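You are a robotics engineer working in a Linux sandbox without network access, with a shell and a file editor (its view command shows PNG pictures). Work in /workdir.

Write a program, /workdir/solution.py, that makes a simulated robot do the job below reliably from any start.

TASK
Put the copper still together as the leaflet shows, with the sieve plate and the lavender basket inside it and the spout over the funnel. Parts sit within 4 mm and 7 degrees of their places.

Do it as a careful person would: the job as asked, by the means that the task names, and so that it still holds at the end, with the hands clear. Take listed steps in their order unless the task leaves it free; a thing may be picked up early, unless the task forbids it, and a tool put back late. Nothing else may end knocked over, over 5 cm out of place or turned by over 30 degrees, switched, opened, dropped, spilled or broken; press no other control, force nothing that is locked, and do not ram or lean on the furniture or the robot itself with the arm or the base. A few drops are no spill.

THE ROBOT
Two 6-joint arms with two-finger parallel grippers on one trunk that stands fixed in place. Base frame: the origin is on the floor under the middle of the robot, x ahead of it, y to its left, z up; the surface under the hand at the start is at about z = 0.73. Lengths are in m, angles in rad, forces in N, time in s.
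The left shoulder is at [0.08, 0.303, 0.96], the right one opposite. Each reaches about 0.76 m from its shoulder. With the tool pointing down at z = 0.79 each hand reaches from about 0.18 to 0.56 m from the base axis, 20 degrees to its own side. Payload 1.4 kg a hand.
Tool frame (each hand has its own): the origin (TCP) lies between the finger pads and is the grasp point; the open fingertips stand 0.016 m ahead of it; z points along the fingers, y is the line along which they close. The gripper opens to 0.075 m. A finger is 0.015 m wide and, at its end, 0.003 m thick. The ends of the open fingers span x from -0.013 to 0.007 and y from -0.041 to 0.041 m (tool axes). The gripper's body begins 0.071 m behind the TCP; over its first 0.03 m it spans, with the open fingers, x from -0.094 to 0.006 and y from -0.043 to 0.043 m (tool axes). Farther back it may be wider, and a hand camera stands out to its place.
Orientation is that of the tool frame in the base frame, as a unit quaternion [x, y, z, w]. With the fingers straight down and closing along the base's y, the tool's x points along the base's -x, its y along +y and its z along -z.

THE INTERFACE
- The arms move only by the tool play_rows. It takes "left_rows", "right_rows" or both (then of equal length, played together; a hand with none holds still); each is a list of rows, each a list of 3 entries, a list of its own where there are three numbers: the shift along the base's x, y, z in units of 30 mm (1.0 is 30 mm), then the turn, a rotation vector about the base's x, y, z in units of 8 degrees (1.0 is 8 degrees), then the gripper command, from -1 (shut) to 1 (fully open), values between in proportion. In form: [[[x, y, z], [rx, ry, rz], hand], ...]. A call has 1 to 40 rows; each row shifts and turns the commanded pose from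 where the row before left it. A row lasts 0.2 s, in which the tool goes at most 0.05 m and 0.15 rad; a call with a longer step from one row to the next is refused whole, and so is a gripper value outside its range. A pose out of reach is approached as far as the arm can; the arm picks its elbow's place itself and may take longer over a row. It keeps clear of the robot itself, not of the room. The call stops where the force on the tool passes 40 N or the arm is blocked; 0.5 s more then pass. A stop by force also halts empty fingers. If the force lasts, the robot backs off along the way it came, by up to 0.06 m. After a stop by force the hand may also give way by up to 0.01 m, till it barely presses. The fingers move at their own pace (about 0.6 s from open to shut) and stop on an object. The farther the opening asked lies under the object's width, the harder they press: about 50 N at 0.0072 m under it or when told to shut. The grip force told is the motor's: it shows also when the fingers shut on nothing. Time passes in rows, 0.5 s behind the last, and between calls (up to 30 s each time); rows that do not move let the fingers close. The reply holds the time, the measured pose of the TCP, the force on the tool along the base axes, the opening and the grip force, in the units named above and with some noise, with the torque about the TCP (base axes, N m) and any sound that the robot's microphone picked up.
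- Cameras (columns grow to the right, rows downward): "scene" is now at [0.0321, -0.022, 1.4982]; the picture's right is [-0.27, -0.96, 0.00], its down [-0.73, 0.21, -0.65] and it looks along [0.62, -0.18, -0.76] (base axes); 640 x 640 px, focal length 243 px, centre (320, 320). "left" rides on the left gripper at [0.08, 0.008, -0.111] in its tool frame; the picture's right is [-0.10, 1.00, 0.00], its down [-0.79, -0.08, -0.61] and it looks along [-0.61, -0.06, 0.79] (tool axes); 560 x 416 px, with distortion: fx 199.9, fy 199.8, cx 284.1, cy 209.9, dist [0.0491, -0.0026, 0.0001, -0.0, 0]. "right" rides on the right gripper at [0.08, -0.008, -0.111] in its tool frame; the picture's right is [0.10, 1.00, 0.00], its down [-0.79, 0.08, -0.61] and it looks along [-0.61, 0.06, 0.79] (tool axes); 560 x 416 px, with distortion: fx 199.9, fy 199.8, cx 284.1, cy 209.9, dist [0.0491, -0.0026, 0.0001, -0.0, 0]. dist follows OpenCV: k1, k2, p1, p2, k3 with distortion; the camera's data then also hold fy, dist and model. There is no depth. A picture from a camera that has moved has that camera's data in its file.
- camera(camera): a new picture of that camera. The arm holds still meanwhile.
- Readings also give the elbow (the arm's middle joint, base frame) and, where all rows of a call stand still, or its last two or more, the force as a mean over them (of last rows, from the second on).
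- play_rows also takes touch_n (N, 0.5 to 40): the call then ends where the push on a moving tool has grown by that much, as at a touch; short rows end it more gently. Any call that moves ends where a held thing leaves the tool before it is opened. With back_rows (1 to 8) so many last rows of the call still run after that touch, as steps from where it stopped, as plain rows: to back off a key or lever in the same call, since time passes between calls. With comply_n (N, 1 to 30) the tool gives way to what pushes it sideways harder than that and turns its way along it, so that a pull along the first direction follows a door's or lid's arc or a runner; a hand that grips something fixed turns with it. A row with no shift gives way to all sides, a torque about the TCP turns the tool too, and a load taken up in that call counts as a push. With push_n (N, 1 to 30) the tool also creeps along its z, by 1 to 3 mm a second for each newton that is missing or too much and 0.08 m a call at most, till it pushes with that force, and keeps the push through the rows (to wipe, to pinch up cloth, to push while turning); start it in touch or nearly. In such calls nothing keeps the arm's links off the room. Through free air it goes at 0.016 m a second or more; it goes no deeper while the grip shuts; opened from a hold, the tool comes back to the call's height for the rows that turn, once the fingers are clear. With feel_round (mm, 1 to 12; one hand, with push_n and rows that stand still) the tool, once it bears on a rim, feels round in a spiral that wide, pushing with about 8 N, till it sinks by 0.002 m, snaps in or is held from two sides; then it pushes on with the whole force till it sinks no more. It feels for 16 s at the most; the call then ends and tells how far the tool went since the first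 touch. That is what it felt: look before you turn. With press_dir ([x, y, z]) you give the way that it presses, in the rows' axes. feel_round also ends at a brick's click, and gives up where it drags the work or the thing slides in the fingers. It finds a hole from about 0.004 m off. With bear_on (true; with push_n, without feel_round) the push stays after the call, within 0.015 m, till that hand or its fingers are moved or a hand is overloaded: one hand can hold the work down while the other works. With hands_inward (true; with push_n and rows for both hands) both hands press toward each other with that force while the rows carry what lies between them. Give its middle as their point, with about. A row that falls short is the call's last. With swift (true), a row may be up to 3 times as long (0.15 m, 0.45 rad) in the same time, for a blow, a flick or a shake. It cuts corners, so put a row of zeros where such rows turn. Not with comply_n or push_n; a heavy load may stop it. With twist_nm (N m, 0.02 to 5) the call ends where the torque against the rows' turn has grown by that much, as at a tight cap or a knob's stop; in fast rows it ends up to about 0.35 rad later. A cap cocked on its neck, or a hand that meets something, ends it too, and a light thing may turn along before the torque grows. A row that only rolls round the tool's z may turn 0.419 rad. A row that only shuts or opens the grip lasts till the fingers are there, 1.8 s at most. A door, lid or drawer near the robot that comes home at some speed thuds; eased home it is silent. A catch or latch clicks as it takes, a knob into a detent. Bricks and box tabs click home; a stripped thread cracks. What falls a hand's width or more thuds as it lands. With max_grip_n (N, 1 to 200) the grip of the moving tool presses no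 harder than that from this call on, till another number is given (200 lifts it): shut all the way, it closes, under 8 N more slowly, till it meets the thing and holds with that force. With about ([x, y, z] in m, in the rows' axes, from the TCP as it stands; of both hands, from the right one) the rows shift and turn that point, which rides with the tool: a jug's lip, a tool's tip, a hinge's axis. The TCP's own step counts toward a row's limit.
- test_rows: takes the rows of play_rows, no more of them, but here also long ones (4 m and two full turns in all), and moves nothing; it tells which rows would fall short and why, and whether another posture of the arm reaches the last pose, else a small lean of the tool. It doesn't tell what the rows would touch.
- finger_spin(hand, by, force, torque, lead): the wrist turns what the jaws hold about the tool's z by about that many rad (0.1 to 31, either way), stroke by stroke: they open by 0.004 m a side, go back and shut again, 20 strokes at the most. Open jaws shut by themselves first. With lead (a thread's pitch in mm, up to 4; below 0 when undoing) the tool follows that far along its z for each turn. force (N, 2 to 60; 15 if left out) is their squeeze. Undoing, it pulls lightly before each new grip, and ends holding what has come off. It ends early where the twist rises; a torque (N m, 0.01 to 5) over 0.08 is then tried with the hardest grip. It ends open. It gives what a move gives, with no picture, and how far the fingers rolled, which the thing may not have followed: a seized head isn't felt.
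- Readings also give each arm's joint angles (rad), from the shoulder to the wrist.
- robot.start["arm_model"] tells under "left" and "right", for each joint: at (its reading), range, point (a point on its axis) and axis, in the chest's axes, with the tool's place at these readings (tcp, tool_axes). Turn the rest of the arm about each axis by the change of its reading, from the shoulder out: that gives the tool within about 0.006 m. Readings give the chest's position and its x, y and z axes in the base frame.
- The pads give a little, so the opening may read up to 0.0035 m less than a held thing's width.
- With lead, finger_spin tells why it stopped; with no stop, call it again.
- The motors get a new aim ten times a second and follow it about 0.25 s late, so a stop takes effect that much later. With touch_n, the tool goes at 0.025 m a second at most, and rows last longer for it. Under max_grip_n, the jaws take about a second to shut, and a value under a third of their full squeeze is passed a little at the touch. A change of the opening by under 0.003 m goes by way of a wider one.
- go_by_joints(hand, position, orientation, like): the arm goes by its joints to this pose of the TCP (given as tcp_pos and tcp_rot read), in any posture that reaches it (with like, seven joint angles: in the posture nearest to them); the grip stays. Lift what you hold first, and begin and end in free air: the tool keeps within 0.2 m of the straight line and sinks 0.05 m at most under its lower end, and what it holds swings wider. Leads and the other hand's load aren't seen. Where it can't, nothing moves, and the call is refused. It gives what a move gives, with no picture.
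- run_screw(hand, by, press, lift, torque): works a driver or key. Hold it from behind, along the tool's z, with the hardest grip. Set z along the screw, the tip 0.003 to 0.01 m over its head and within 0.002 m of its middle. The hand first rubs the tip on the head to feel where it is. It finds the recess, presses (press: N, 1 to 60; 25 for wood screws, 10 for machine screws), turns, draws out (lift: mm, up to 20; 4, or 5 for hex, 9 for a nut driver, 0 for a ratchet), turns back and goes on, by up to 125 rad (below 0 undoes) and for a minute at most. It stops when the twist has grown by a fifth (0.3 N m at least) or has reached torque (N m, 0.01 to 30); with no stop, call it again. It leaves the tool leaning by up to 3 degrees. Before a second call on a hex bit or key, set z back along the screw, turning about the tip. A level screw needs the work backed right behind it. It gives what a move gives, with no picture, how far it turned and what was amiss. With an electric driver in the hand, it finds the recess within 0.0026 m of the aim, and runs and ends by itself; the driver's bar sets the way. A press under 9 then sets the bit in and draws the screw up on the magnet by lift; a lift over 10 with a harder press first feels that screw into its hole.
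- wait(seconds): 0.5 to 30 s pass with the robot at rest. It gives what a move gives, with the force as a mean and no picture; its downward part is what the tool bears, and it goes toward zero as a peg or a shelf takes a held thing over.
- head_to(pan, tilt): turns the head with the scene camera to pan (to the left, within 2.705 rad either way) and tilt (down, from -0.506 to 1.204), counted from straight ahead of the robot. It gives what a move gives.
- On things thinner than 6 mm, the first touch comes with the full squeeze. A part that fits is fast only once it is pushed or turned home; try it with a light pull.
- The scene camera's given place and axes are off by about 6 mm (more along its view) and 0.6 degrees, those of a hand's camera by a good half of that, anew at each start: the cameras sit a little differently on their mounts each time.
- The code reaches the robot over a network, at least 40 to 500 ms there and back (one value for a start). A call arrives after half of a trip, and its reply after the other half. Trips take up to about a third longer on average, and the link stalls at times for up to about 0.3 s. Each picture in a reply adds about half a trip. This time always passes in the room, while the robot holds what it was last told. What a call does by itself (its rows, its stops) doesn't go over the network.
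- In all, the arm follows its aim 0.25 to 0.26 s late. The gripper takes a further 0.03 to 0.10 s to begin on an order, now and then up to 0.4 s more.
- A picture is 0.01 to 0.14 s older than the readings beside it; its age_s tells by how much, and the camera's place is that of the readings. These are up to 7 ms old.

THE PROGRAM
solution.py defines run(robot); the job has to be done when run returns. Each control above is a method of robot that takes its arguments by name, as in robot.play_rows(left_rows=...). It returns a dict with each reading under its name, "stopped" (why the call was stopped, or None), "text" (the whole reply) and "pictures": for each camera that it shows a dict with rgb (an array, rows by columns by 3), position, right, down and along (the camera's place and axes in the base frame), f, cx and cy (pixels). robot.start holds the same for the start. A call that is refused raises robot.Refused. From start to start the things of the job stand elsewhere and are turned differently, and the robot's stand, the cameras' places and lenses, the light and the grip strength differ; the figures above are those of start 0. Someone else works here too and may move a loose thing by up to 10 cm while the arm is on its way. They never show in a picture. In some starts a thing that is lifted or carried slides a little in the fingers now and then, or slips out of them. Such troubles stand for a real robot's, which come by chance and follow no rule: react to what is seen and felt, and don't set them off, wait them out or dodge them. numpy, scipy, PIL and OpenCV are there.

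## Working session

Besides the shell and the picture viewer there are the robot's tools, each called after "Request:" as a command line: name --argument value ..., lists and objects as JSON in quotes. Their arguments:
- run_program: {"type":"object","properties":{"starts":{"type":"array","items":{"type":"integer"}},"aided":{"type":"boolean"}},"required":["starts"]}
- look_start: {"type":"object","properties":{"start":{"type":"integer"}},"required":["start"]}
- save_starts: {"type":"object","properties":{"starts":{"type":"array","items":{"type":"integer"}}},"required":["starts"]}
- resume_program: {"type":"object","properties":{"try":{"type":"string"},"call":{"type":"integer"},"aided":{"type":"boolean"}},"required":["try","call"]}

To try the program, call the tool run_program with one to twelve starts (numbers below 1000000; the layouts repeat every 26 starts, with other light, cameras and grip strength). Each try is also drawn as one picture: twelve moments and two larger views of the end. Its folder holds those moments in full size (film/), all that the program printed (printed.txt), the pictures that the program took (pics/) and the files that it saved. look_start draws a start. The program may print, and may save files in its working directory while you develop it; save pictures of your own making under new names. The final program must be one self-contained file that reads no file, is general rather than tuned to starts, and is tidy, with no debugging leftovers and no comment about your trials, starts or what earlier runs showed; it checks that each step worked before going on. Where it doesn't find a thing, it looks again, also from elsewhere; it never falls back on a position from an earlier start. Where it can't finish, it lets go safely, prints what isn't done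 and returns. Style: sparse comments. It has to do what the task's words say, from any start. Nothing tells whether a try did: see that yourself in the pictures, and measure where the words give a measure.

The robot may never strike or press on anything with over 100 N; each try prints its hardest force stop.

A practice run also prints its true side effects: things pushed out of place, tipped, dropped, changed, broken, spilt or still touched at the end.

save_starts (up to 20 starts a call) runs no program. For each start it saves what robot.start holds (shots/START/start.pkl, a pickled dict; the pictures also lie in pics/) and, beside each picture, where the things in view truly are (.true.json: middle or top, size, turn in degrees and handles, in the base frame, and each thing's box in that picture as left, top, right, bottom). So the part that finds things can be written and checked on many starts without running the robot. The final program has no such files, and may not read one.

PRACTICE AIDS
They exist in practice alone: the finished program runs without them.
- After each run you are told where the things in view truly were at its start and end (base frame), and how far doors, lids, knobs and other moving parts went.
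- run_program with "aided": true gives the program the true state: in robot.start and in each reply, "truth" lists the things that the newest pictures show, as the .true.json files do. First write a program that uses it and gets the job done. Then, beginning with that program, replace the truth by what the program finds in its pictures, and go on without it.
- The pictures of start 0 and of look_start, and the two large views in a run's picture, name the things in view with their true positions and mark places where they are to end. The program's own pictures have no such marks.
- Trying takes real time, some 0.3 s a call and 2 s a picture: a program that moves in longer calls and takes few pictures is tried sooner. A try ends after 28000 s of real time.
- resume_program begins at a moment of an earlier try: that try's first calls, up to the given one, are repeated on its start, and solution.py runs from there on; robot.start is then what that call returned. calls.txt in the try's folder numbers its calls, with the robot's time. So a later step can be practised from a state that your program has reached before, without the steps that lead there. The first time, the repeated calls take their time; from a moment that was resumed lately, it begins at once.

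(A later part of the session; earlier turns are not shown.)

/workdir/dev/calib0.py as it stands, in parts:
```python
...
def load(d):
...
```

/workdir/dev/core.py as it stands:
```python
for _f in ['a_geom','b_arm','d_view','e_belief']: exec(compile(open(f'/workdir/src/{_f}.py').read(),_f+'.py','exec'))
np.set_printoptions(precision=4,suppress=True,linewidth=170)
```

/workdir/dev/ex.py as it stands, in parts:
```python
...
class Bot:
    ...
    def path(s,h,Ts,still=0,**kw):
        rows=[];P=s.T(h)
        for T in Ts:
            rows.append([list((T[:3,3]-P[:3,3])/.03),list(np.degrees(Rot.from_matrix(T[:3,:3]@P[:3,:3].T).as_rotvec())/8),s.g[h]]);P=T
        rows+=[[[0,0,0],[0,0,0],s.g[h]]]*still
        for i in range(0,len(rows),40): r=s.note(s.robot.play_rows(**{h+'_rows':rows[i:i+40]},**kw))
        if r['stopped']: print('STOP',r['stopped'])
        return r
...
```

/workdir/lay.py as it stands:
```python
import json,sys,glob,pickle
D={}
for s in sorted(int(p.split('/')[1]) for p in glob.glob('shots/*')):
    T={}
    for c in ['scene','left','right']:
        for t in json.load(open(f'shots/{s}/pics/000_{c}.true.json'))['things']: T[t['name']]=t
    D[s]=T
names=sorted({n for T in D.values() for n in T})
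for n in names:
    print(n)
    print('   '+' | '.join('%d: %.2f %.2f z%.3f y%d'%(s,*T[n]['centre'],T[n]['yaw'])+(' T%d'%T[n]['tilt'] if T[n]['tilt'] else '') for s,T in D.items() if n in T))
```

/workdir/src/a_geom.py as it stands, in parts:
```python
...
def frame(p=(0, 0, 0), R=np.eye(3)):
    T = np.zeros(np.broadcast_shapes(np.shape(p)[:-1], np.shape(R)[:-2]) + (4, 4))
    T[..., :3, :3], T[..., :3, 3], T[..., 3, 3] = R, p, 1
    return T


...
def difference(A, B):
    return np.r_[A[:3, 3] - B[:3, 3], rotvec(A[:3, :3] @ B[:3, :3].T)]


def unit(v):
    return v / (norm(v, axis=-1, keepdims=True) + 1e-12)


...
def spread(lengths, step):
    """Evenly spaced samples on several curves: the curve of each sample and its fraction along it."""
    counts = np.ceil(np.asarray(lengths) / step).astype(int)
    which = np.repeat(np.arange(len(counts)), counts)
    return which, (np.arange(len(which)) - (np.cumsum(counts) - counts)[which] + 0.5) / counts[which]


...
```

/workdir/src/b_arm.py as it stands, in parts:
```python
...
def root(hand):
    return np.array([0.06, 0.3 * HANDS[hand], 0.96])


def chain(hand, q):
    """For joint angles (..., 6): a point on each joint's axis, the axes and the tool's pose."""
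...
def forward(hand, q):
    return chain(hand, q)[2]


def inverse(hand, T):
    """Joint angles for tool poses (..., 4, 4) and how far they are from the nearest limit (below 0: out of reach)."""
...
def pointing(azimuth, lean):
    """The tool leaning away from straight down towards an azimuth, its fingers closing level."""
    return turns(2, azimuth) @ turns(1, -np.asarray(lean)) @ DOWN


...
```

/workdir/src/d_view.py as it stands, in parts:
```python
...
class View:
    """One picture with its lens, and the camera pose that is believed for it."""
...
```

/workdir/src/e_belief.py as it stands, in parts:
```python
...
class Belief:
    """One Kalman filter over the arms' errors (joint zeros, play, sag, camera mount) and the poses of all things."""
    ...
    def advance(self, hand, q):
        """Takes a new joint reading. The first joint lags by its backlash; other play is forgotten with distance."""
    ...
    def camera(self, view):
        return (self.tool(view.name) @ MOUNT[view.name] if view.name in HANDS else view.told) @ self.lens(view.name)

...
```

View /workdir/start0/pics/000_scene.png

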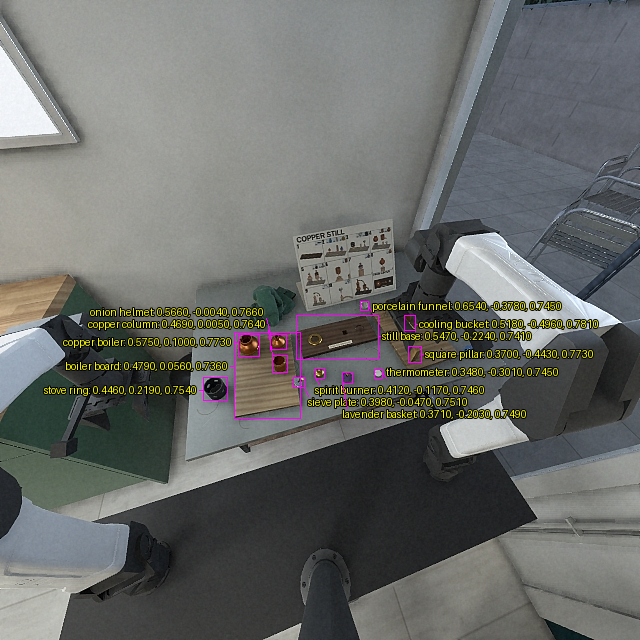

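```bash
cd /workdir; python lay.py | cut -c1-1100; ls pics | head -50; python - <<'E'
import json
print(json.dumps(json.load(open('shots/0/pics/000_scene.true.json')))[:2500])
E
```

```text
blue receiving flask
   0: 0.34 -0.66 z0.754 y-134 | 1: 0.49 -0.60 z0.770 y-144 | 2: 0.32 -0.27 z0.754 y104 | 3: 0.63 -0.27 z0.747 y-94 T90 | 4: 0.36 -0.56 z0.754 y-163 | 5: 0.47 -0.65 z0.754 y140 | 6: 0.39 -0.34 z0.770 y-78 | 7: 0.36 -0.23 z0.754 y94 | 8: 0.39 -0.30 z0.754 y-38 | 9: 0.37 -0.22 z0.770 y-87 | 10: 0.34 -0.59 z0.770 y175 | 11: 0.21 -0.35 z0.770 y97 | 12: 0.29 -0.32 z0.754 y16 | 13: 0.63 -0.24 z0.747 y-95 T90 | 14: 0.49 -0.06 z0.754 y36 | 15: 0.47 -0.47 z0.747 y-173 T90 | 16: 0.51 -0.40 z0.770 y16 | 17: 0.35 -0.45 z0.754 y161 | 18: 0.63 -0.36 z0.754 y90 | 19: 0.63 -0.37 z0.747 y-103 T90 | 20: 0.35 -0.22 z0.754 y-162 | 21: 0.60 -0.31 z0.754 y-125 | 22: 0.38 -0.40 z0.747 y-179 T90 | 23: 0.41 -0.57 z0.747 y166 T90 | 24: 0.52 -0.07 z0.754 y78 | 25: 0.41 -0.39 z0.770 y101 | 26: 0.34 -0.66 z0.754 y-135 | 27: 0.49 -0.60 z0.770 y-144 | 28: 0.32 -0.27 z0.754 y104 | 29: 0.63 -0.27 z0.747 y-94 T90
boiler board
   0: 0.48 0.06 z0.736 y-95 | 1: 0.50 -0.04 z0.736 y-90 | 2: 0.40 0.12 z0.736 y-95 | 5: 0.47 0.05 z0.736 y-91 | 6: 0.39 0.16 z0.736 y-90 | 10: 0.43 0.01 z0.736 y-90 | 11: 0.34 0.31 z0.736 y-90 | 13: 0.43 0.31 z0.736 y-90 | 14: 0.31 0.31 z0.736 y-89 | 15: 0.39 0.26 z0.736 y-90 | 19: 0.45 0.10 z0.736 y-87 | 21: 0.43 0.31 z0.736 y-90 | 22: 0.43 0.31 z0.736 y-90 | 24: 0.39 0.31 z0.736 y-90 | 27: 0.50 -0.04 z0.736 y-90 | 28: 0.40 0.12 z0.736 y-95
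cooler board
   3: 0.43 -0.26 z0.766 y-90 | 4: 0.48 -0.41 z0.766 y-92 | 5: 0.48 -0.51 z0.766 y-90 | 7: 0.48 -0.44 z0.766 y-89 | 8: 0.48 -0.61 z0.766 y-90 | 9: 0.39 -0.31 z0.766 y-90 | 12: 0.43 -0.56 z0.766 y-90 | 14: 0.35 -0.26 z0.766 y-90 | 16: 0.43 -0.31 z0.766 y-90 | 17: 0.48 -0.31 z0.766 y-90 | 18: 0.48 -0.51 z0.766 y-90 | 20: 0.48 -0.51 z0.766 y-91 | 23: 0.33 -0.42 z0.766 y-91 | 24: 0.38 -0.27 z0.766 y-83 | 25: 0.43 -0.36 z0.766 y-90 | 26: 0.48 -0.51 z0.766 y-87 | 28: 0.43 -0.46 z0.766 y-90 | 29: 0.43 -0.26 z0.766 y-90
cooling bucket
   0: 0.52 -0.50 z0.781 y-166 | 1: 0.47 -0.71 z0.781 y-69 | 2: 0.40 -0.51 z0.781 y93 | 3: 0.45 -0.30 z0.781 y-112 | 4: 0.46 -0.47 z0.781 y-126 | 5: 0.38 -0.24 z0.765 y172 | 6: 0.38 -0.55 z0.767 y-159 T8 | 7: 0.45 -0.55 z0.768 y120 T6 | 8: 0.46 -0.65 z0.781 y-173 | 9: 0.29 -0.34 z0.781 y-7 | 10: 0.34 -0.35 z0.765 y115 | 11: 0.36 -0.33 z0.781 y-177 | 12: 0.47 -0.72 z0.751 y20 T90 | 13: 0.48 -0.42 z0.751 y22 T90 | 14: 0.35 -0.22 z0.781 y-163 | 15: 0.35 -0.48 z0.765 y-131 | 16: 0.47 -0.25 z0.781 y-65 | 17: 0.46 -0.27 z0.781 y115 | 18: 0.48 -0.66 z0.770 y-128 T27 | 19: 0.31 -0.60 z0.765 y11 | 20: 0.44 -0.67 z0.765 y-73 | 21: 0.45 -0.34 z0.781 y-19 | 22: 0.47 -0.31 z0.781 y-1 | 23: 0.31 -0.53 z0.781 y-99 | 24: 0.39 -0.37 z0.781 y-104 | 25: 0.50 -0.52 z0.751 y25 T90 | 26: 0.52 -0.50 z0.781 y-166 | 27: 0.47 -0.71 z0.781 y-69 | 28: 0.40 -0.51 z0.781 y93 | 29: 0.45 -0.30 z0.781 y-112
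cooling coil
   0: 0.47 -0.64 z0.769 y104 | 1: 0.38 -0.34 z0.769 y124 | 2: 0.59 -0.33 z0.775 y-87 T26 | 3: 0.30 -0.39 z0.775 y9 T22 | 4: 0.45 -0.26 z0.769 y0 | 5: 0.45 -0.45 z0.785 y-111 | 6: 0.30 -0.22 z0.769 y-41 | 7: 0.34 -0.57 z0.769 y-3 | 8: 0.36 -0.41 z0.769 y-157 | 9: 0.42 -0.34 z0.785 y12 | 10: 0.59 -0.29 z0.769 y-111 | 11: 0.31 -0.24 z0.785 y134 | 12: 0.35 -0.42 z0.769 y-113 | 13: 0.48 -0.19 z0.785 y153 | 14: 0.37 -0.42 z0.755 y178 T90 | 15: 0.54 -0.14 z0.769 y82 | 16: 0.59 -0.05 z0.769 y-170 | 17: 0.46 -0.45 z0.769 y88 | 18: 0.49 -0.42 z0.785 y-99 | 19: 0.34 -0.21 z0.769 y49 | 20: 0.45 -0.47 z0.785 y-179 | 21: 0.44 -0.22 z0.785 y159 | 22: 0.57 0.06 z0.769 y25 | 23: 0.20 -0.52 z0.785 y-145 | 24: 0.38 -0.23 z0.785 y47 | 25: 0.46 -0.29 z0.785 y-179 | 26: 0.47 -0.64 z0.769 y104 | 27: 0.38 -0.34 z0.769 y124 | 28: 0.59 -0.33 z0.775 y-87 T26 | 29: 0.30 -0.39 z0.775 y9 T22
copper boiler
   0: 0.57 0.10 z0.773 y-95 | 1: 0.60 0.01 z0.773 y-90 | 2: 0.54 0.29 z0.765 y81 | 3: 0.64 0.45 z0.765 y-94 | 4: 0.62 0.29 z0.768 y36 T7 | 5: 0.56 0.10 z0.773 y-91 | 6: 0.59 0.26 z0.765 y-67 | 7: 0.57 0.20 z0.773 y-96 | 8: 0.58 0.01 z0.773 y-90 | 9: 0.48 0.31 z0.773 y-90 | 10: 0.64 0.16 z0.765 y-67 | 11: 0.43 0.36 z0.773 y-90 | 12: 0.42 0.16 z0.765 y-77 | 13: 0.53 0.36 z0.773 y-90 | 14: 0.59 0.42 z0.765 y-170 | 15: 0.48 0.31 z0.773 y-90 | 16: 0.66 0.40 z0.765 y-146 | 17: 0.65 0.41 z0.765 y-103 | 18: 0.58 0.11 z0.773 y-90 | 19: 0.66 0.21 z0.765 y31 | 20: 0.58 0.11 z0.773 y-90 | 21: 0.55 0.48 z0.765 y-145 | 22: 0.53 0.36 z0.773 y-90 | 23: 0.43 0.21 z0.773 y-90 | 24: 0.48 0.36 z0.773 y-90 | 25: 0.65 0.36 z0.765 y-102 | 26: 0.57 0.10 z0.773 y-95 | 27: 0.60 0.01 z0.773 y-90 | 28: 0.54 0.29 z0.765 y81 | 29: 0.64 0.45 z0.765 y-94
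copper column
   0: 0.47 0.01 z0.764 y-95 | 1: 0.50 -0.09 z0.764 y-90 | 2: 0.60 -0.03 z0.756 y115 | 3: 0.27 0.12 z0.756 y60 | 4: 0.48 0.11 z0.764 y-90 | 5: 0.66 0.21 z0.756 y-131 | 6: 0.53 -0.03 z0.756 y10 | 7: 0.60 0.33 z0.756 y17 | 8: 0.71 0.04 z0.756 y95 | 9: 0.52 0.40 z0.756 y73 | 10: 0.31 -0.23 z0.756 y-10 | 11: 0.33 0.45 z0.756 y-102 | 12: 0.30 0.17 z0.756 y-150 | 13: 0.30 0.16 z0.756 y98 | 14: 0.31 0.26 z0.764 y-89 | 15: 0.28 0.11 z0.756 y-131 | 16: 0.37 0.45 z0.756 y-77 | 17: 0.33 0.12 z0.756 y-155 | 18: 0.69 -0.13 z0.756 y-67 | 19: 0.63 -0.05 z0.756 y107 | 20: 0.51 0.24 z0.756 y-84 | 21: 0.43 0.26 z0.764 y-90 | 22: 0.32 0.18 z0.756 y-112 | 23: 0.49 -0.02 z0.756 y72 | 24: 0.54 0.09 z0.756 y61 | 25: 0.44 0.15 z0.764 y-91 | 26: 0.47 0.01 z0.764 y-95 | 27: 0.50 -0.09 z0.764 y-90 | 28: 0.60 -0.03 z0.756 y115 | 29: 0.27 0.12 z0.756 y60
lavender basket
   0: 0.37 -0.20 z0.749 y-60 | 1: 0.38 0.11 z0.749 y75 | 2: 0.36 -0.17 z0.749 y139 | 3: 0.60 0.05 z0.749 y-150 | 4: 0.47 0.20 z0.761 y75 | 5: 0.61 -0.03 z0.761 y-156 | 6: 0.33 0.29 z0.749 y-166 | 7: 0.38 0.20 z0.761 y111 | 8: 0.44 0.09 z0.749 y76 | 9: 0.49 0.23 z0.761 y114 | 10: 0.34 0.15 z0.749 y30 | 11: 0.48 0.44 z0.749 y-165 | 12: 0.52 0.05 z0.759 y89 T8 | 13: 0.48 0.16 z0.749 y-128 | 14: 0.42 0.26 z0.761 y-108 | 15: 0.39 0.28 z0.761 y-77 | 16: 0.58 0.23 z0.761 y21 | 17: 0.30 0.28 z0.744 y55 T116 | 18: 0.49 0.06 z0.761 y24 | 19: 0.59 -0.17 z0.749 y162 | 20: 0.62 -0.14 z0.749 y61 | 21: 0.36 0.11 z0.749 y-165 | 22: 0.40 0.43 z0.754 y73 T27 | 23: 0.48 0.29 z0.749 y-119 | 24: 0.26 0.44 z0.749 y6 | 25: 0.35 0.35 z0.749 y-7 | 26: 0.37 -0.20 z0.749 y-61 | 27: 0.38 0.11 z0.749 y75 | 28: 0.36 -0.17 z0.749 y139 | 29: 0.60 0.05 z0.749 y-150
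onion helmet
   0: 0.57 -0.00 z0.766 y-95 | 1: 0.33 -0.22 z0.758 y23 | 2: 0.49 0.06 z0.766 y-95 | 3: 0.56 0.12 z0.758 y-171 | 4: 0.58 0.11 z0.766 y-90 | 5: 0.45 0.22 z0.758 y82 | 6: 0.48 0.11 z0.766 y-90 | 7: 0.56 0.09 z0.766 y-96 | 8: 0.35 -0.19 z0.758 y-74 | 9: 0.44 0.14 z0.760 y-37 T7 | 10: 0.53 -0.04 z0.766 y-90 | 11: 0.20 0.12 z0.758 y152 | 12: 0.34 -0.22 z0.758 y117 | 13: 0.51 0.47 z0.758 y-175 | 15: 0.48 0.21 z0.766 y-90 | 16: 0.53 0.08 z0.758 y-8 | 17: 0.58 0.08 z0.758 y169 | 18: 0.33 -0.20 z0.758 y-94 | 19: 0.55 0.05 z0.766 y-87 | 20: 0.39 0.24 z0.758 y25 | 21: 0.45 0.50 z0.758 y152 | 22: 0.29 0.47 z0.758 y-78 | 23: 0.26 0.33 z0.758 y67 | 25: 0.54 0.15 z0.766 y-91 | 26: 0.57 -0.00 z0.766 y-95 | 27: 0.33 -0.22 z0.758 y23 | 28: 0.49 0.06 z0.766 y-95 | 29: 0.56 0.12 z0.758 y-171
porcelain funnel
   0: 0.65 -0.38 z0.745 y126 | 1: 0.37 -0.62 z0.749 y-92 | 2: 0.59 -0.51 z0.745 y21 | 3: 0.33 -0.25 z0.749 y-90 | 4: 0.58 -0.26 z0.745 y-158 | 5: 0.66 -0.21 z0.745 y31 | 6: 0.56 -0.49 z0.745 y22 | 7: 0.42 -0.23 z0.745 y-61 | 8: 0.32 -0.48 z0.745 y27 | 9: 0.35 -0.46 z0.745 y-39 | 10: 0.59 -0.49 z0.745 y-170 | 11: 0.18 -0.26 z0.745 y92 | 12: 0.60 -0.66 z0.745 y82 | 13: 0.33 -0.25 z0.749 y-90 | 14: 0.32 -0.41 z0.745 y-68 | 15: 0.26 -0.33 z0.741 y-139 T60 | 16: 0.45 -0.46 z0.745 y161 | 17: 0.62 -0.15 z0.745 y166 | 18: 0.33 -0.32 z0.745 y118 | 19: 0.34 -0.29 z0.745 y141 | 20: 0.33 -0.30 z0.745 y-146 | 21: 0.30 -0.41 z0.745 y166 | 22: 0.31 -0.07 z0.745 y95 | 23: 0.31 -0.29 z0.745 y72 | 24: 0.26 -0.07 z0.745 y140 | 25: 0.30 -0.47 z0.745 y101 | 26: 0.65 -0.38 z0.745 y126 | 27: 0.37 -0.62 z0.749 y-92 | 29: 0.33 -0.25 z0.749 y-90
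sieve plate
   0: 0.40 -0.05 z0.751 y150 T41 | 1: 0.42 0.04 z0.755 y102 | 2: 0.30 0.04 z0.755 y27 | 3: 0.35 0.07 z0.743 y0 | 4: 0.35 0.31 z0.743 y-147 | 5: 0.49 0.13 z0.755 y-170 | 6: 0.31 0.00 z0.743 y119 | 7: 0.34 -0.01 z0.743 y-131 | 8: 0.35 -0.02 z0.755 y99 | 9: 0.52 0.15 z0.751 y155 T43 | 10: 0.39 0.01 z0.755 y139 | 11: 0.22 0.01 z0.743 y-29 | 12: 0.34 -0.07 z0.755 y-34 | 13: 0.57 0.14 z0.743 y-66 | 14: 0.39 0.37 z0.754 y-145 T9 | 15: 0.32 0.38 z0.743 y-91 | 16: 0.41 0.30 z0.755 y-92 | 17: 0.48 0.17 z0.755 y-122 | 18: 0.48 0.13 z0.755 y146 | 19: 0.32 0.24 z0.743 y176 | 20: 0.34 -0.01 z0.755 y90 | 21: 0.29 0.44 z0.743 y42 | 22: 0.35 0.11 z0.743 y139 | 23: 0.21 0.03 z0.743 y-30 | 24: 0.45 0.44 z0.743 y-69 | 25: 0.44 0.23 z0.755 y-73 | 26: 0.40 -0.05 z0.751 y150 T41 | 27: 0.42 0.04 z0.755 y102 | 28: 0.30 0.04 z0.755 y27 | 29: 0.35 0.07 z0.743 y0
spirit burner
   0: 0.41 -0.12 z0.746 y-32 | 1: 0.45 0.12 z0.746 y97 | 2: 0.35 0.09 z0.758 y-150 | 3: 0.61 0.26 z0.745 y-83 T90 | 4: 0.35 0.22 z0.758 y6 | 5: 0.47 0.00 z0.756 y-108 T11 | 6: 0.39 0.13 z0.758 y166 | 7: 0.47 0.23 z0.758 y89 | 8: 0.41 -0.04 z0.758 y-66 | 9: 0.31 0.40 z0.742 y-160 T131 | 10: 0.34 -0.13 z0.746 y70 | 11: 0.27 0.18 z0.746 y-169 | 12: 0.36 0.07 z0.758 y-2 | 13: 0.39 0.26 z0.758 y173 | 14: 0.32 0.33 z0.758 y4 | 15: 0.33 0.28 z0.758 y80 | 16: 0.41 0.23 z0.758 y-32 | 17: 0.51 0.10 z0.746 y-103 | 18: 0.47 0.01 z0.757 y-166 T17 | 19: 0.28 0.17 z0.745 y88 T90 | 20: 0.48 0.01 z0.754 y6 | 21: 0.33 0.19 z0.746 y164 | 22: 0.29 0.07 z0.746 y25 | 23: 0.27 0.04 z0.746 y172 | 24: 0.33 0.29 z0.758 y-15 | 25: 0.51 0.23 z0.758 y8 | 26: 0.41 -0.12 z0.746 y-32 | 27: 0.45 0.12 z0.746 y97 | 28: 0.35 0.09 z0.758 y-150 | 29: 0.61 0.26 z0.745 y-83 T90
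square pillar
   0: 0.37 -0.44 z0.773 y-87 | 1: 0.38 -0.56 z0.773 y-92 | 2: 0.33 -0.39 z0.773 y-90 | 3: 0.33 -0.19 z0.773 y-90 | 4: 0.38 -0.34 z0.773 y-92 | 5: 0.38 -0.44 z0.773 y-90 | 6: 0.28 -0.34 z0.773 y-90 | 7: 0.37 -0.37 z0.773 y-89 | 8: 0.38 -0.54 z0.773 y-90 | 9: 0.28 -0.24 z0.773 y-90 | 10: 0.33 -0.49 z0.773 y-90 | 11: 0.25 -0.19 z0.773 y-92 | 12: 0.33 -0.49 z0.773 y-90 | 13: 0.33 -0.19 z0.773 y-90 | 14: 0.25 -0.18 z0.773 y-90 | 15: 0.31 -0.26 z0.773 y-87 | 16: 0.33 -0.24 z0.773 y-90 | 17: 0.38 -0.24 z0.773 y-90 | 18: 0.38 -0.44 z0.773 y-90 | 19: 0.33 -0.39 z0.773 y-90 | 20: 0.37 -0.44 z0.773 y-91 | 21: 0.33 -0.19 z0.773 y-90 | 22: 0.33 -0.19 z0.773 y-90 | 23: 0.23 -0.35 z0.773 y-91 | 24: 0.27 -0.21 z0.773 y-83 | 25: 0.33 -0.29 z0.773 y-90 | 26: 0.37 -0.44 z0.773 y-87 | 27: 0.37 -0.56 z0.773 y-92 | 28: 0.33 -0.39 z0.773 y-90 | 29: 0.33 -0.19 z0.773 y-90
still base
   0: 0.55 -0.22 z0.741 y-89 | 1: 0.50 -0.31 z0.741 y-91 | 2: 0.46 -0.16 z0.741 y-89 | 3: 0.46 -0.07 z0.741 y-5 | 4: 0.47 -0.09 z0.741 y-26 | 5: 0.52 -0.23 z0.741 y-90 | 6: 0.41 -0.12 z0.741 y-90 | 7: 0.53 -0.16 z0.741 y-84 | 8: 0.54 -0.33 z0.741 y76 | 9: 0.39 -0.04 z0.741 y-27 | 10: 0.47 -0.28 z0.741 y-90 | 11: 0.42 0.02 z0.741 y76 | 12: 0.52 -0.29 z0.741 y-94 | 13: 0.45 -0.02 z0.741 y162 | 14: 0.31 0.03 z0.741 y56 | 15: 0.40 -0.03 z0.741 y-92 | 16: 0.38 -0.03 z0.741 y-95 | 17: 0.48 -0.04 z0.741 y1 | 18: 0.48 -0.20 z0.741 y-87 | 19: 0.46 -0.18 z0.741 y-93 | 20: 0.47 -0.22 z0.741 y-80 | 21: 0.49 0.04 z0.741 y-88 | 22: 0.46 0.01 z0.741 y-87 | 23: 0.31 -0.13 z0.741 y3 | 24: 0.42 0.02 z0.741 y-93 | 25: 0.42 -0.07 z0.741 y-55 | 26: 0.55 -0.22 z0.741 y-90 | 27: 0.50 -0.31 z0.741 y-91 | 28: 0.46 -0.16 z0.741 y-89 | 29: 0.46 -0.07 z0.741 y-5
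stove ring
   0: 0.45 0.22 z0.754 y-94 | 1: 0.53 0.11 z0.754 y12 | 2: 0.35 0.26 z0.754 y59 | 3: 0.31 0.45 z0.754 y-176 | 4: 0.52 0.30 z0.754 y50 | 5: 0.35 0.20 z0.754 y-116 | 6: 0.31 0.17 z0.766 y167 | 7: 0.39 0.29 z0.760 y83 T13 | 8: 0.56 0.10 z0.754 y-74 | 9: 0.35 0.23 z0.766 y-85 | 10: 0.42 0.16 z0.754 y60 | 11: 0.23 0.26 z0.766 y-133 | 12: 0.52 0.13 z0.761 y-5 T16 | 13: 0.40 0.47 z0.754 y55 | 14: 0.29 0.41 z0.766 y94 | 15: 0.40 0.39 z0.754 y89 | 16: 0.51 0.33 z0.766 y-149 | 17: 0.46 0.41 z0.754 y-108 | 18: 0.53 0.21 z0.754 y-142 | 19: 0.46 0.15 z0.766 y17 | 20: 0.60 0.21 z0.754 y151 | 21: 0.30 0.33 z0.766 y-20 | 22: 0.41 0.34 z0.766 y-87 | 23: 0.40 0.30 z0.754 y-162 | 24: 0.42 0.23 z0.766 y72 | 25: 0.45 0.34 z0.754 y160 | 26: 0.45 0.22 z0.754 y-94 | 27: 0.53 0.11 z0.754 y12 | 28: 0.35 0.26 z0.754 y59 | 29: 0.31 0.45 z0.754 y-176
swan neck
   0: 0.59 -0.50 z0.782 y-87 | 1: 0.59 -0.63 z0.782 y-92 | 2: 0.55 -0.46 z0.782 y-90 | 3: 0.55 -0.26 z0.782 y-90 | 4: 0.59 -0.42 z0.782 y-92 | 6: 0.50 -0.41 z0.782 y-90 | 7: 0.59 -0.43 z0.782 y-89 | 8: 0.60 -0.61 z0.782 y-90 | 9: 0.50 -0.31 z0.782 y-90 | 10: 0.55 -0.56 z0.782 y-90 | 11: 0.46 -0.27 z0.782 y-92 | 12: 0.55 -0.56 z0.782 y-90 | 13: 0.55 -0.26 z0.782 y-90 | 14: 0.47 -0.26 z0.782 y-90 | 15: 0.53 -0.32 z0.782 y-87 | 16: 0.55 -0.31 z0.782 y-90 | 17: 0.60 -0.31 z0.782 y-90 | 18: 0.60 -0.51 z0.782 y-90 | 19: 0.55 -0.46 z0.782 y-90 | 20: 0.59 -0.51 z0.782 y-91 | 21: 0.55 -0.26 z0.782 y-90 | 22: 0.55 -0.26 z0.782 y-90 | 23: 0.45 -0.42 z0.782 y-91 | 24: 0.49 -0.25 z0.782 y-83 | 25: 0.55 -0.36 z0.782 y-90 | 26: 0.59 -0.50 z0.782 y-87 | 27: 0.59 -0.63 z0.782 y-92 | 28: 0.55 -0.46 z0.782 y-90 | 29: 0.55 -0.26 z0.782 y-90
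thermometer
   0: 0.35 -0.30 z0.745 y-158 | 1: 0.38 -0.48 z0.745 y15 | 2: 0.29 -0.35 z0.745 y-3 | 3: 0.37 -0.41 z0.745 y150 | 4: 0.33 -0.24 z0.745 y-117 | 5: 0.37 -0.32 z0.745 y-38 | 6: 0.23 -0.36 z0.745 y-56 | 7: 0.65 -0.26 z0.745 y179 | 8: 0.48 -0.73 z0.745 y-60 | 9: 0.46 -0.43 z0.745 y16 | 10: 0.48 -0.45 z0.745 y145 | 11: 0.20 -0.10 z0.745 y121 | 12: 0.28 -0.42 z0.745 y47 | 13: 0.34 -0.39 z0.745 y7 | 14: 0.20 -0.20 z0.745 y-124 | 15: 0.29 -0.10 z0.745 y33 | 16: 0.33 -0.36 z0.748 y-90 | 17: 0.40 -0.16 z0.745 y-136 | 18: 0.33 -0.52 z0.745 y-120 | 19: 0.28 -0.47 z0.745 y-172 | 20: 0.62 -0.36 z0.745 y-44 | 21: 0.31 -0.02 z0.745 y159 | 22: 0.61 -0.20 z0.745 y97 | 23: 0.24 -0.28 z0.745 y-35 | 24: 0.47 -0.36 z0.745 y45 | 25: 0.37 -0.49 z0.745 y-4 | 26: 0.35 -0.30 z0.745 y-158 | 27: 0.38 -0.48 z0.745 y15 | 28: 0.29 -0.35 z0.745 y-3 | 29: 0.37 -0.41 z0.745 y150
a.png
b.png
{"time_s": 0.0, "things": [{"name": "still base", "centre": [0.547, -0.224, 0.741], "size": [0.29, 0.12, 0.022], "yaw": -89.0, "tilt": 0, "foot_top_z": [0.73, 0.752], "box": [296, 315, 378, 359]}, {"name": "spirit burner", "centre": [0.412, -0.117, 0.746], "size": [0.03, 0.03, 0.032], "yaw": -32.0, "tilt": 0, "foot_top_z": [0.73, 0.762], "box": [315, 368, 324, 378]}, {"name": "stove ring", "centre": [0.446, 0.219, 0.754], "size": [0.058, 0.057, 0.048], "yaw": -94.0, "tilt": 0, "foot_top_z": [0.73, 0.778], "box": [203, 377, 227, 400]}, {"name": "copper boiler", "centre": [0.575, 0.1, 0.773], "size": [0.074, 0.074, 0.07], "yaw": -95.0, "tilt": 0, "foot_top_z": [0.738, 0.808], "box": [238, 334, 259, 356]}, {"name": "sieve plate", "centre": [0.398, -0.047, 0.751], "size": [0.034, 0.034, 0.027], "yaw": 150.0, "tilt": 41, "foot_top_z": [0.725, 0.776], "box": [293, 377, 304, 387]}, {"name": "copper column", "centre":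 [0.469, 0.005, 0.764], "size": [0.043, 0.043, 0.052], "yaw": -95.0, "tilt": 0, "foot_top_z": [0.738, 0.79], "box": [272, 355, 287, 372]}, {"name": "lavender basket", "centre": [0.371, -0.203, 0.749], "size": [0.034, 0.034, 0.038], "yaw": -60.0, "tilt": 0, "foot_top_z": [0.73, 0.768], "box": [342, 372, 352, 383]}, {"name": "onion helmet", "centre": [0.566, -0.004, 0.766], "size": [0.056, 0.056, 0.056], "yaw": -95.0, "tilt": 0, "foot_top_z": [0.738, 0.794], "box": [270, 334, 286, 349]}, {"name": "square pillar", "centre": [0.37, -0.443, 0.773], "size": [0.018, 0.018, 0.078], "yaw": -87.0, "tilt": 0, "foot_top_z": [0.734, 0.812], "box": [408, 346, 421, 362]}, {"name": "blue receiving flask", "centre": [0.343, -0.655, 0.754], "size": [0.034, 0.034, 0.048], "yaw": -134.0, "tilt": 0, "foot_top_z": [0.73, 0.778]}, {"name": "porcelain funnel", "centre": [0.654, -0.378, 0.745], "size": [0.034, 0.034, 0.03], "yaw": 126.0, "tilt": 0, "foot_top_z": [0.73, 0.76], "box": [360, 301, 368, 310]}, {"name": "cooling bucket", "centre": [0.518, -0.496, 0.781], "size": [0.094, 0.057, 0.07], "yaw": -166.0, "tilt": 0, "foot_top_z": [0.746, 0.816], "box": [404, 315, 415, 330]}, {"name": "cooling coil", "centre": [0.465, -0.638, 0.769], "size": [0.05, 0.05, 0.078], "yaw": 104.0, "tilt": 0, "foot_top_z": [0.73, 0.808]}, {"name": "swan neck", "centre": [0.591, -0.499, 0.782], "size": [0.137, 0.018, 0.091], "yaw": -87.0, "tilt": 0, "foot_top_z": [0.737, 0.828]}, {"name": "thermometer", "centre": [0.348, -0.301, 0.745], "size": [0.026, 0.026, 0.031], "yaw": -158.0, "tilt": 0, "fo
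```

```bash
cd /workdir; cat runs/010_start0/printed.txt | cut -c1-90; ls runs/010_start0; head -5 runs/010_start0/calls.txt | cut -c1-300
```

```text
3.9[-3.6  0.   0. ][  2. -10.  12.   2.   1.  -0.]
wait 5.3[-2.7  0.3 -0.2][ 1. -9. 12. -2.  3. -0.]
wait 6.7[-2.7  0.3 -0.2][ 1. -9. 12. -2.  3. -0.]
wait 8.1[-2.7  0.3 -0.2][ 1. -9. 12. -2.  3. -0.]
wait 9.5[-2.7  0.4 -0.2][ 1. -9. 12. -2.  3.  2.]
wait 10.9[-2.7  0.4 -0.2][ 1. -9. 12. -2.  3.  2.]
wait 12.3[-2.7  0.4 -0.2][ 1. -9. 12. -2.  3.  2.]
wait 13.7[-2.7  0.4 -0.2][ 1. -9. 12. -2.  3.  2.]
wait 17.6[-2.6  0.4 -0.3][ 1. -8. 12. -2.  3.  2.]
wait 21.5[-2.6  0.4 -0.3][ 1. -8. 12. -2.  3.  2.]
row 22.6[-2.6  0.5 -0.3][ 1. -8. 11. -2.  3.  1.]
row 23.8[-2.6  0.5 -0.3][ 1. -8. 11. -2.  3.  1.]
row 24.9[-2.6  0.5 -0.3][ 1. -8. 11. -2.  3.  1.]
row 26.1[-2.6  0.5 -0.3][ 1. -8. 11. -2.  3.  1.]
down 27.8[-0.6 -0.4  2.7][-2. -9.  2.  2.  3.  1.]
wait 29.2[-0.6  0.3  2.5][-1. -8.  2.  1.  5.  1.]
wait 30.6[-0.7  0.3  2.5][-1. -8.  3.  1.  5.  1.]
wait 32.0[-0.7  0.3  2.4][-1. -8.  3.  0.  5.  1.]
wait 33.4[-0.7  0.3  2.4][-1. -8.  3.  0.  5.  1.]
step 34.5[-1.3  1.1  3. ][ 2. -9.  0.  5.  5.  1.]
step 35.7[-0.3  0.6  2.7][ 1. -7. -0.  3.  2. -1.]
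step 36.8[-0.9  1.1  2.3][ 1. -7.  1.  3.  4. -1.]
step 37.9[-0.8  1.2  3.5][ 2. -9.  0.  4.  4. -1.]
step 39.0[-0.4  1.6  3.6][ 3. -9.  0.  2.  3. -1.]
step 40.1[-0.4  0.9  4.1][  2. -10.  -1.   4.   1.  -2.]
step 41.2[-1.2  0.5  3.1][  1. -11.   3.   3.   2.  -2.]
step 42.4[-0.7  1.4  3.3][ 2. -9.  0.  3.  3. -1.]
slow 44.5[-1.   0.9  2.9][ 1. -8.  0.  5.  4. -0.]
slow 46.6[-1.   1.4  2.6][ 2. -9.  4.  0.  3. -1.]
slow 48.8[0.  0.  3.1][-1. -9.  2. -0.  2.  0.]
slow 51.0[-0.8  0.7  2.2][ 0. -7.  2.  2.  5.  0.]
x+ 52.1[-1.9  0.7  2.2][  1. -11.   7.   1.   4.  -0.]
x+ 53.2[-2.4 -0.3  0.2][-1. -8. 10. -1.  4.  1.]
x+ 54.3[-2.9  0.4 -0.3][ 2. -8. 12. -3.  0. -1.]
x+ 55.5[-3.1  0.1 -0.7][ 2. -9. 15. -5.  1. -0.]
x+ 56.6[-2.4  0.9 -0.6][ 2. -7. 13. -7.  2. -1.]
x- 57.7[-1.5  1.1 -0.4][ 2. -4.  8. -5.  2. -1.]
x- 58.9[-0.5  1.2 -0.6][ 2. -0.  3. -4.  2. -1.]
x- 60.0[-1.1  0.7 -1.8][ 2.  2.  3. -2.  1. -1.]
x- 61.1[-0.2  0.5 -1.7][ 1.  5. -1. -0.  1.  0.]
x- 62.2[-0.5  0.5 -1.7][ 0.  4.  1. -1.  4.  0.]
x- 63.4[-1.3  0.1 -3. ][ 0.  5.  3. -0.  2.  1.]
x- 64.5[-1.2  0.3 -2.3][ 1.  3.  3. -1.  2.  0.]
y+ 65.7[-1.2 -0.6 -2.5][-2.  3.  5. -2.  3.  2.]
y+ 66.9[-1.3 -0.3 -2.7][-2.  3.  5. -3.  5.  4.]
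y+ 68.1[-1.6  0.1 -2.4][-0.  2.  6. -2.  5.  3.]
y+ 69.2[-1.6 -0.9 -2.4][-3.  1.  7. -3.  6.  5.]
y+ 70.4[-1.9 -1.3 -2.3][-4. -1.  9. -3.  6.  6.]
y- 71.5[-1.4 -0.5 -1.9][-1.  0.  7. -3.  3.  4.]
y- 72.6[-1.5  0.8 -1.9][ 2.  1.  5. -3.  1.  1.]
y- 73.7[-1.2  0.8 -1.9][ 2.  2.  4. -2.  1. -1.]
y- 74.9[-1.1  1.5 -2. ][ 4.  3.  3. -2. -1. -4.]
y- 76.0[-1.   1.6 -2.7][ 4.  4.  4. -5. -1. -4.]
y- 77.2[-0.8  1.4 -2.5][ 4.  5.  2. -3. -3. -4.]
y- 78.3[-1.6  1.6 -2.5][ 5.  2.  6. -4. -3. -5.]
rows10 81.2[-1.6  1.5 -2.5][ 5.  2.  6. -4. -3. -5.]
rows10 84.1[-1.7  1.5 -2.5][ 5.  2.  7. -4. -3. -5.]
rows10 87.0[-1.7  1.4 -2.5][ 5.  2.  7. -4. -3. -5.]
calls.txt
film
film.png
pics
printed.txt
solution.py
1 3.9 s play_rows
2 5.3 s wait
3 6.7 s wait
4 8.1 s wait
5 9.5 s wait
```

```bash
cd /workdir; df -h . | tail -1; du -sh runs; cat dev/room.py | head -30; python - <<'E'
import pickle
st=pickle.load(open('shots/3/start.pkl','rb'))
print({k:v for k,v in st.items() if k not in('pictures','arm_model','text','truth')})
E
cat > /tmp/starts.py <<'E'
import pickle,numpy as np
for s in range(30):
    st=pickle.load(open(f'/workdir/shots/{s}/start.pkl','rb'))
    print(s,st['left_tcp_pos'],st['right_tcp_pos'],st['head pan, tilt'],st['left_grip_width'],st['right_grip_width'],end=' | ' if s%2==0 else '\n')
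E
python /tmp/starts.py | head -6
```

```text
/dev/vda        252G  2.1G   80G   3% /
579M	runs
import sys,pickle
from shapes0 import *
from show import *
from calib0 import load
ims=[]
for d in ['007_start0','007_start16']:
    V=load(d);v=V[0];v.pose=pickle.load(open(f'/workdir/runs/{d}/calib.pkl','rb'))[1][0]
    xs=np.arange(1.1,-.1,-.002);ys=np.arange(.75,-1.1,-.002);G=np.stack(np.broadcast_arrays(xs[:,None],ys[None],.73),-1)
    im=cv2.remap(v.rgb[...,::-1],v.project(G)[0].astype(np.float32),None,cv2.INTER_CUBIC)
    for x in np.arange(0,1.1,.1): r=int(round((1.1-x)/.002));im[r,::6]=(0,255,0);cv2.putText(im,'%.1f'%x,(0,r),0,.4,(0,0,255))
    for y in np.arange(-1,.75,.1): c=int(round((.75-y)/.002));im[::6,c]=(0,255,0);cv2.putText(im,'%.1f'%y,(c,10),0,.4,(0,0,255))
    ims.append(im);print(v.pose[:3,3])
sheet('/workdir/pics/a.png',ims,2)
{'stopped': None, 't': 0.0, 'left_tcp_pos': [0.3472, 0.4999, 0.95], 'left_tcp_rot': [-0.002, 1.0, 0.01, 0.0], 'left_contact_force': [0.9, 0.0, -0.7], 'left_moment': [0.0, 0.02, -0.01], 'left_grip_width': 0.075, 'left_grip_force': 0.0, 'left_joint angles': [-0.538, 0.44, 0.0, 1.407, 1.286, 1.587, -0.534], 'left_elbow': [0.174, 0.3679, 1.199], 'right_tcp_pos': [0.3517, -0.1793, 0.949], 'right_tcp_rot': [0.001, 1.0, 0.002, -0.002], 'right_contact_force': [0.3, -0.8, -0.7], 'right_moment': [-0.05, 0.01, -0.02], 'right_grip_width': 0.075, 'right_grip_force': 0.0, 'right_joint angles': [0.344, 0.332, 0.0, 1.56, 1.251, 1.567, 0.344], 'right_elbow': [0.1598, -0.2639, 1.21], 'chest position': [0.0001, 0.0, 0.96], 'chest axes': [[1.0, -0.0004, 0.0], [0.0004, 1.0, 0.0], [0.0, 0.0, 1.0]], 'head pan, tilt': [0.04, 1.201]}
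0 [0.3152, 0.3477, 0.9449] [0.2709, -0.3261, 1.0305] [-0.274, 0.866] 0.075 0.075 | 1 [0.2739, -0.001, 0.9499] [0.3102, -0.4111, 0.9483] [-0.412, 1.044] 0.075 0.075
2 [0.2708, 0.0426, 0.9496] [0.3209, -0.2295, 1.004] [-0.178, 1.061] 0.0749 0.0749 | 3 [0.3472, 0.4999, 0.95] [0.3517, -0.1793, 0.949] [0.04, 1.201] 0.075 0.075
4 [0.287, 0.4223, 0.9927] [0.2817, -0.5717, 0.9503] [-0.209, 1.052] 0.075 0.075 | 5 [0.3125, 0.3642, 0.9467] [0.3269, -0.3409, 0.9487] [-0.326, 1.018] 0.075 0.075
6 [0.3253, 0.0713, 0.9495] [0.334, -0.2123, 0.9483] [-0.271, 1.096] 0.0749 0.0749 | 7 [0.2968, 0.4069, 0.9713] [0.3389, -0.2481, 1.0131] [-0.293, 1.114] 0.075 0.075
8 [0.311, 0.3697, 0.9499] [0.1774, -0.5323, 0.9737] [-0.424, 0.977] 0.0751 0.0751 | 9 [0.2663, 0.4555, 0.9901] [0.312, -0.1197, 0.9497] [-0.07, 1.201] 0.075 0.075
10 [0.2752, -0.0165, 0.9517] [0.2262, -0.6063, 0.9496] [-0.344, 1.047] 0.075 0.075 | 11 [0.3368, 0.2074, 0.9753] [0.3238, -0.0851, 0.9491] [0.073, 1.126] 0.0749 0.0749
```

```bash
cd /workdir; cat > src/f_rig.py <<'E'


# ---------------------------------------------------------------- the robot

def from_quaternion(q):
    return rot(2 * np.arctan2(norm(q[:3]), q[3]) * unit(np.array(q[:3], float)))


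class Rig:
    """The robot's controls. All moves are relative to the last reading, which also updates the belief."""

    def __init__(self, robot, belief):
        self.robot, self.belief, self.reading = robot, belief, {}
        self.take(robot.start)
        self.opening = {hand: OPEN for hand in HANDS}

    def take(self, reply):
        self.reading.update(reply)
        for hand in HANDS:
            if hand + '_tcp_pos' in reply:
                T = frame(reply[hand + '_tcp_pos'], from_quaternion(reply[hand + '_tcp_rot']))
                self.belief.advance(hand, inverse(hand, T)[0])
        return reply.get('stopped')

    def width(self, hand):
        return self.reading[hand + '_grip_width']

    def pose(self, hand):
        return forward(hand, self.belief.q[hand])

    def play(self, hand, poses, still=2, **options):
        """Leads the hand through poses, one a row. Returns why it was stopped, if it was."""
        poses = [self.pose(hand), *poses]
        steps = [difference(b, a) for a, b in zip(poses, poses[1:])] + [np.zeros(6)] * still
        grip = float(np.clip(2 * self.opening[hand] / OPEN - 1, -1, 1))
        rows = [[(s[:3] / 0.03).tolist(), (s[3:] / (8 * DEG)).tolist(), grip] for s in steps]
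        for first in range(0, len(rows), 40):
            stopped = self.take(self.robot.play_rows(**{hand + '_rows': rows[first:first + 40]}, **options))
            if stopped:
                return stopped
        return None

    def follow(self, hand, route, pace=0.035, **options):
        """Moves along straight lines in joint space through these readings, easing in and out."""
        route = np.array([self.belief.q[hand], *route])
        leg, t = spread(abs(np.diff(route, axis=0)).max(1) + 1e-9, 0.004)
        poses = forward(hand, np.vstack([route[:1], route[leg] + np.diff(route, axis=0)[leg] * t[:, None], route[-1:]]))
        turn = norm(np.diff(poses[:, :3, :3], axis=0), axis=(1, 2)) / np.sqrt(2)
        run = np.r_[0, np.cumsum(np.maximum(norm(np.diff(poses[:, :3, 3], axis=0), axis=1) / pace, turn / (3.3 * pace)))]
        speeds = np.minimum(np.arange(int(run[-1]) + 4) + 1, 3)
        marks = np.cumsum(np.minimum(speeds, speeds[::-1]))
        return self.play(hand, poses[np.searchsorted(run, marks / marks[-1] * run[-1]).clip(0, len(run) - 1)], **options)

    def set_opening(self, hand, width, **options):
        self.opening[hand] = width
        return self.play(hand, [], **options)

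    def photo(self, camera):
        view = View(camera, self.robot.camera(camera=camera)['pictures'][camera])
        if camera in HANDS:
            self.belief.advance(camera, inverse(camera, view.told @ inv(MOUNT[camera]))[0])
        view.q, view.width = dict(self.belief.q), {hand: self.width(hand) for hand in HANDS}
        return view
E
sed -i "s/\['a_geom','b_arm','d_view','e_belief'\]/['a_geom','b_arm','d_view','e_belief','f_rig']/" dev/core.py
cat > solution.py <<'E'
import sys,pickle; sys.path.insert(0,'/workdir/dev')
from core import *
class Spy:
    def __init__(s,r): s.r=r;s.start=r.start;s.truth={t['name']:t for t in r.start['truth']};s.last=None
    def __getattr__(s,n):
        def f(**k):
            r=getattr(s.r,n)(**k)
            for t in r.get('truth') or []: s.truth[t['name']]=t
            if n=='camera': s.last=r
            return r
        return f
def run(robot):
    robot=Spy(robot);rig=Rig(robot,Belief());log=[]
    def pic(c):
        v=rig.photo(c);log.append(dict(cam=c,tag='',pic=robot.last['pictures'][c],truth=robot.last['truth'],T={h:forward(h,v.q[h]) for h in HANDS},w=v.width))
    def go(h,q):
        s=rig.follow(h,[q],.04)
        e=norm(difference(rig.pose(h),forward(h,q))[:3])
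        if s or e>.012: print('STOP',h,s,e,forward(h,q)[:3,3])
    park={h:np.array([s*0.1,-.45,2.05,1.3,0,0]) for h,s in HANDS.items()}
    for h in HANDS: go(h,park[h])
    rig.take(robot.head_to(pan=-.2,tilt=1.0));pic('scene')
    p=robot.truth['square pillar']['centre'];front=p[0]-.11;left=p[1]-.31+1.06
    cols={'left':[left-.14,max(left-.40,0)],'right':[min(left-.66,-.1),max(left-.92,-.6)]}
    for h in HANDS:
        for k,y in enumerate(cols[h]):
            for dx,lean in [(.10,0),(.17,20),(.27,30)][::1-2*k]:
                x=max(front+dx,.25+dx/4);az=.5*np.arctan2(y-root(h)[1],x-.06)
                q,m=inverse(h,frame((x,y,.92),pointing(az,lean*DEG)))
                if m<.03: print('skip',h,x,y);continue
                go(h,q);pic(h)
        go(h,park[h])
    pic('scene')
    pickle.dump(log,open('log.pkl','wb'))
E
cd dev; python -c "
from core import *
print(forward('left',np.array([0.1,-.45,2.05,1.3,0,0])), chain('left',np.array([0.1,-.45,2.05,1.3,0,0]))[0])"
```

```text
[[-0.9661 -0.0998  0.2381  0.2258]
 [-0.0969  0.995   0.0239  0.3166]
 [-0.2392  0.     -0.971   1.0067]
 [ 0.      0.      0.      1.    ]] [[ 0.06    0.3     0.96  ]
 [ 0.0799  0.302   0.96  ]
 [-0.0344  0.2905  1.1977]
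 [ 0.2111  0.3152  1.2505]
 [ 0.2287  0.3169  1.1787]
 [ 0.2287  0.3169  1.1787]]
```

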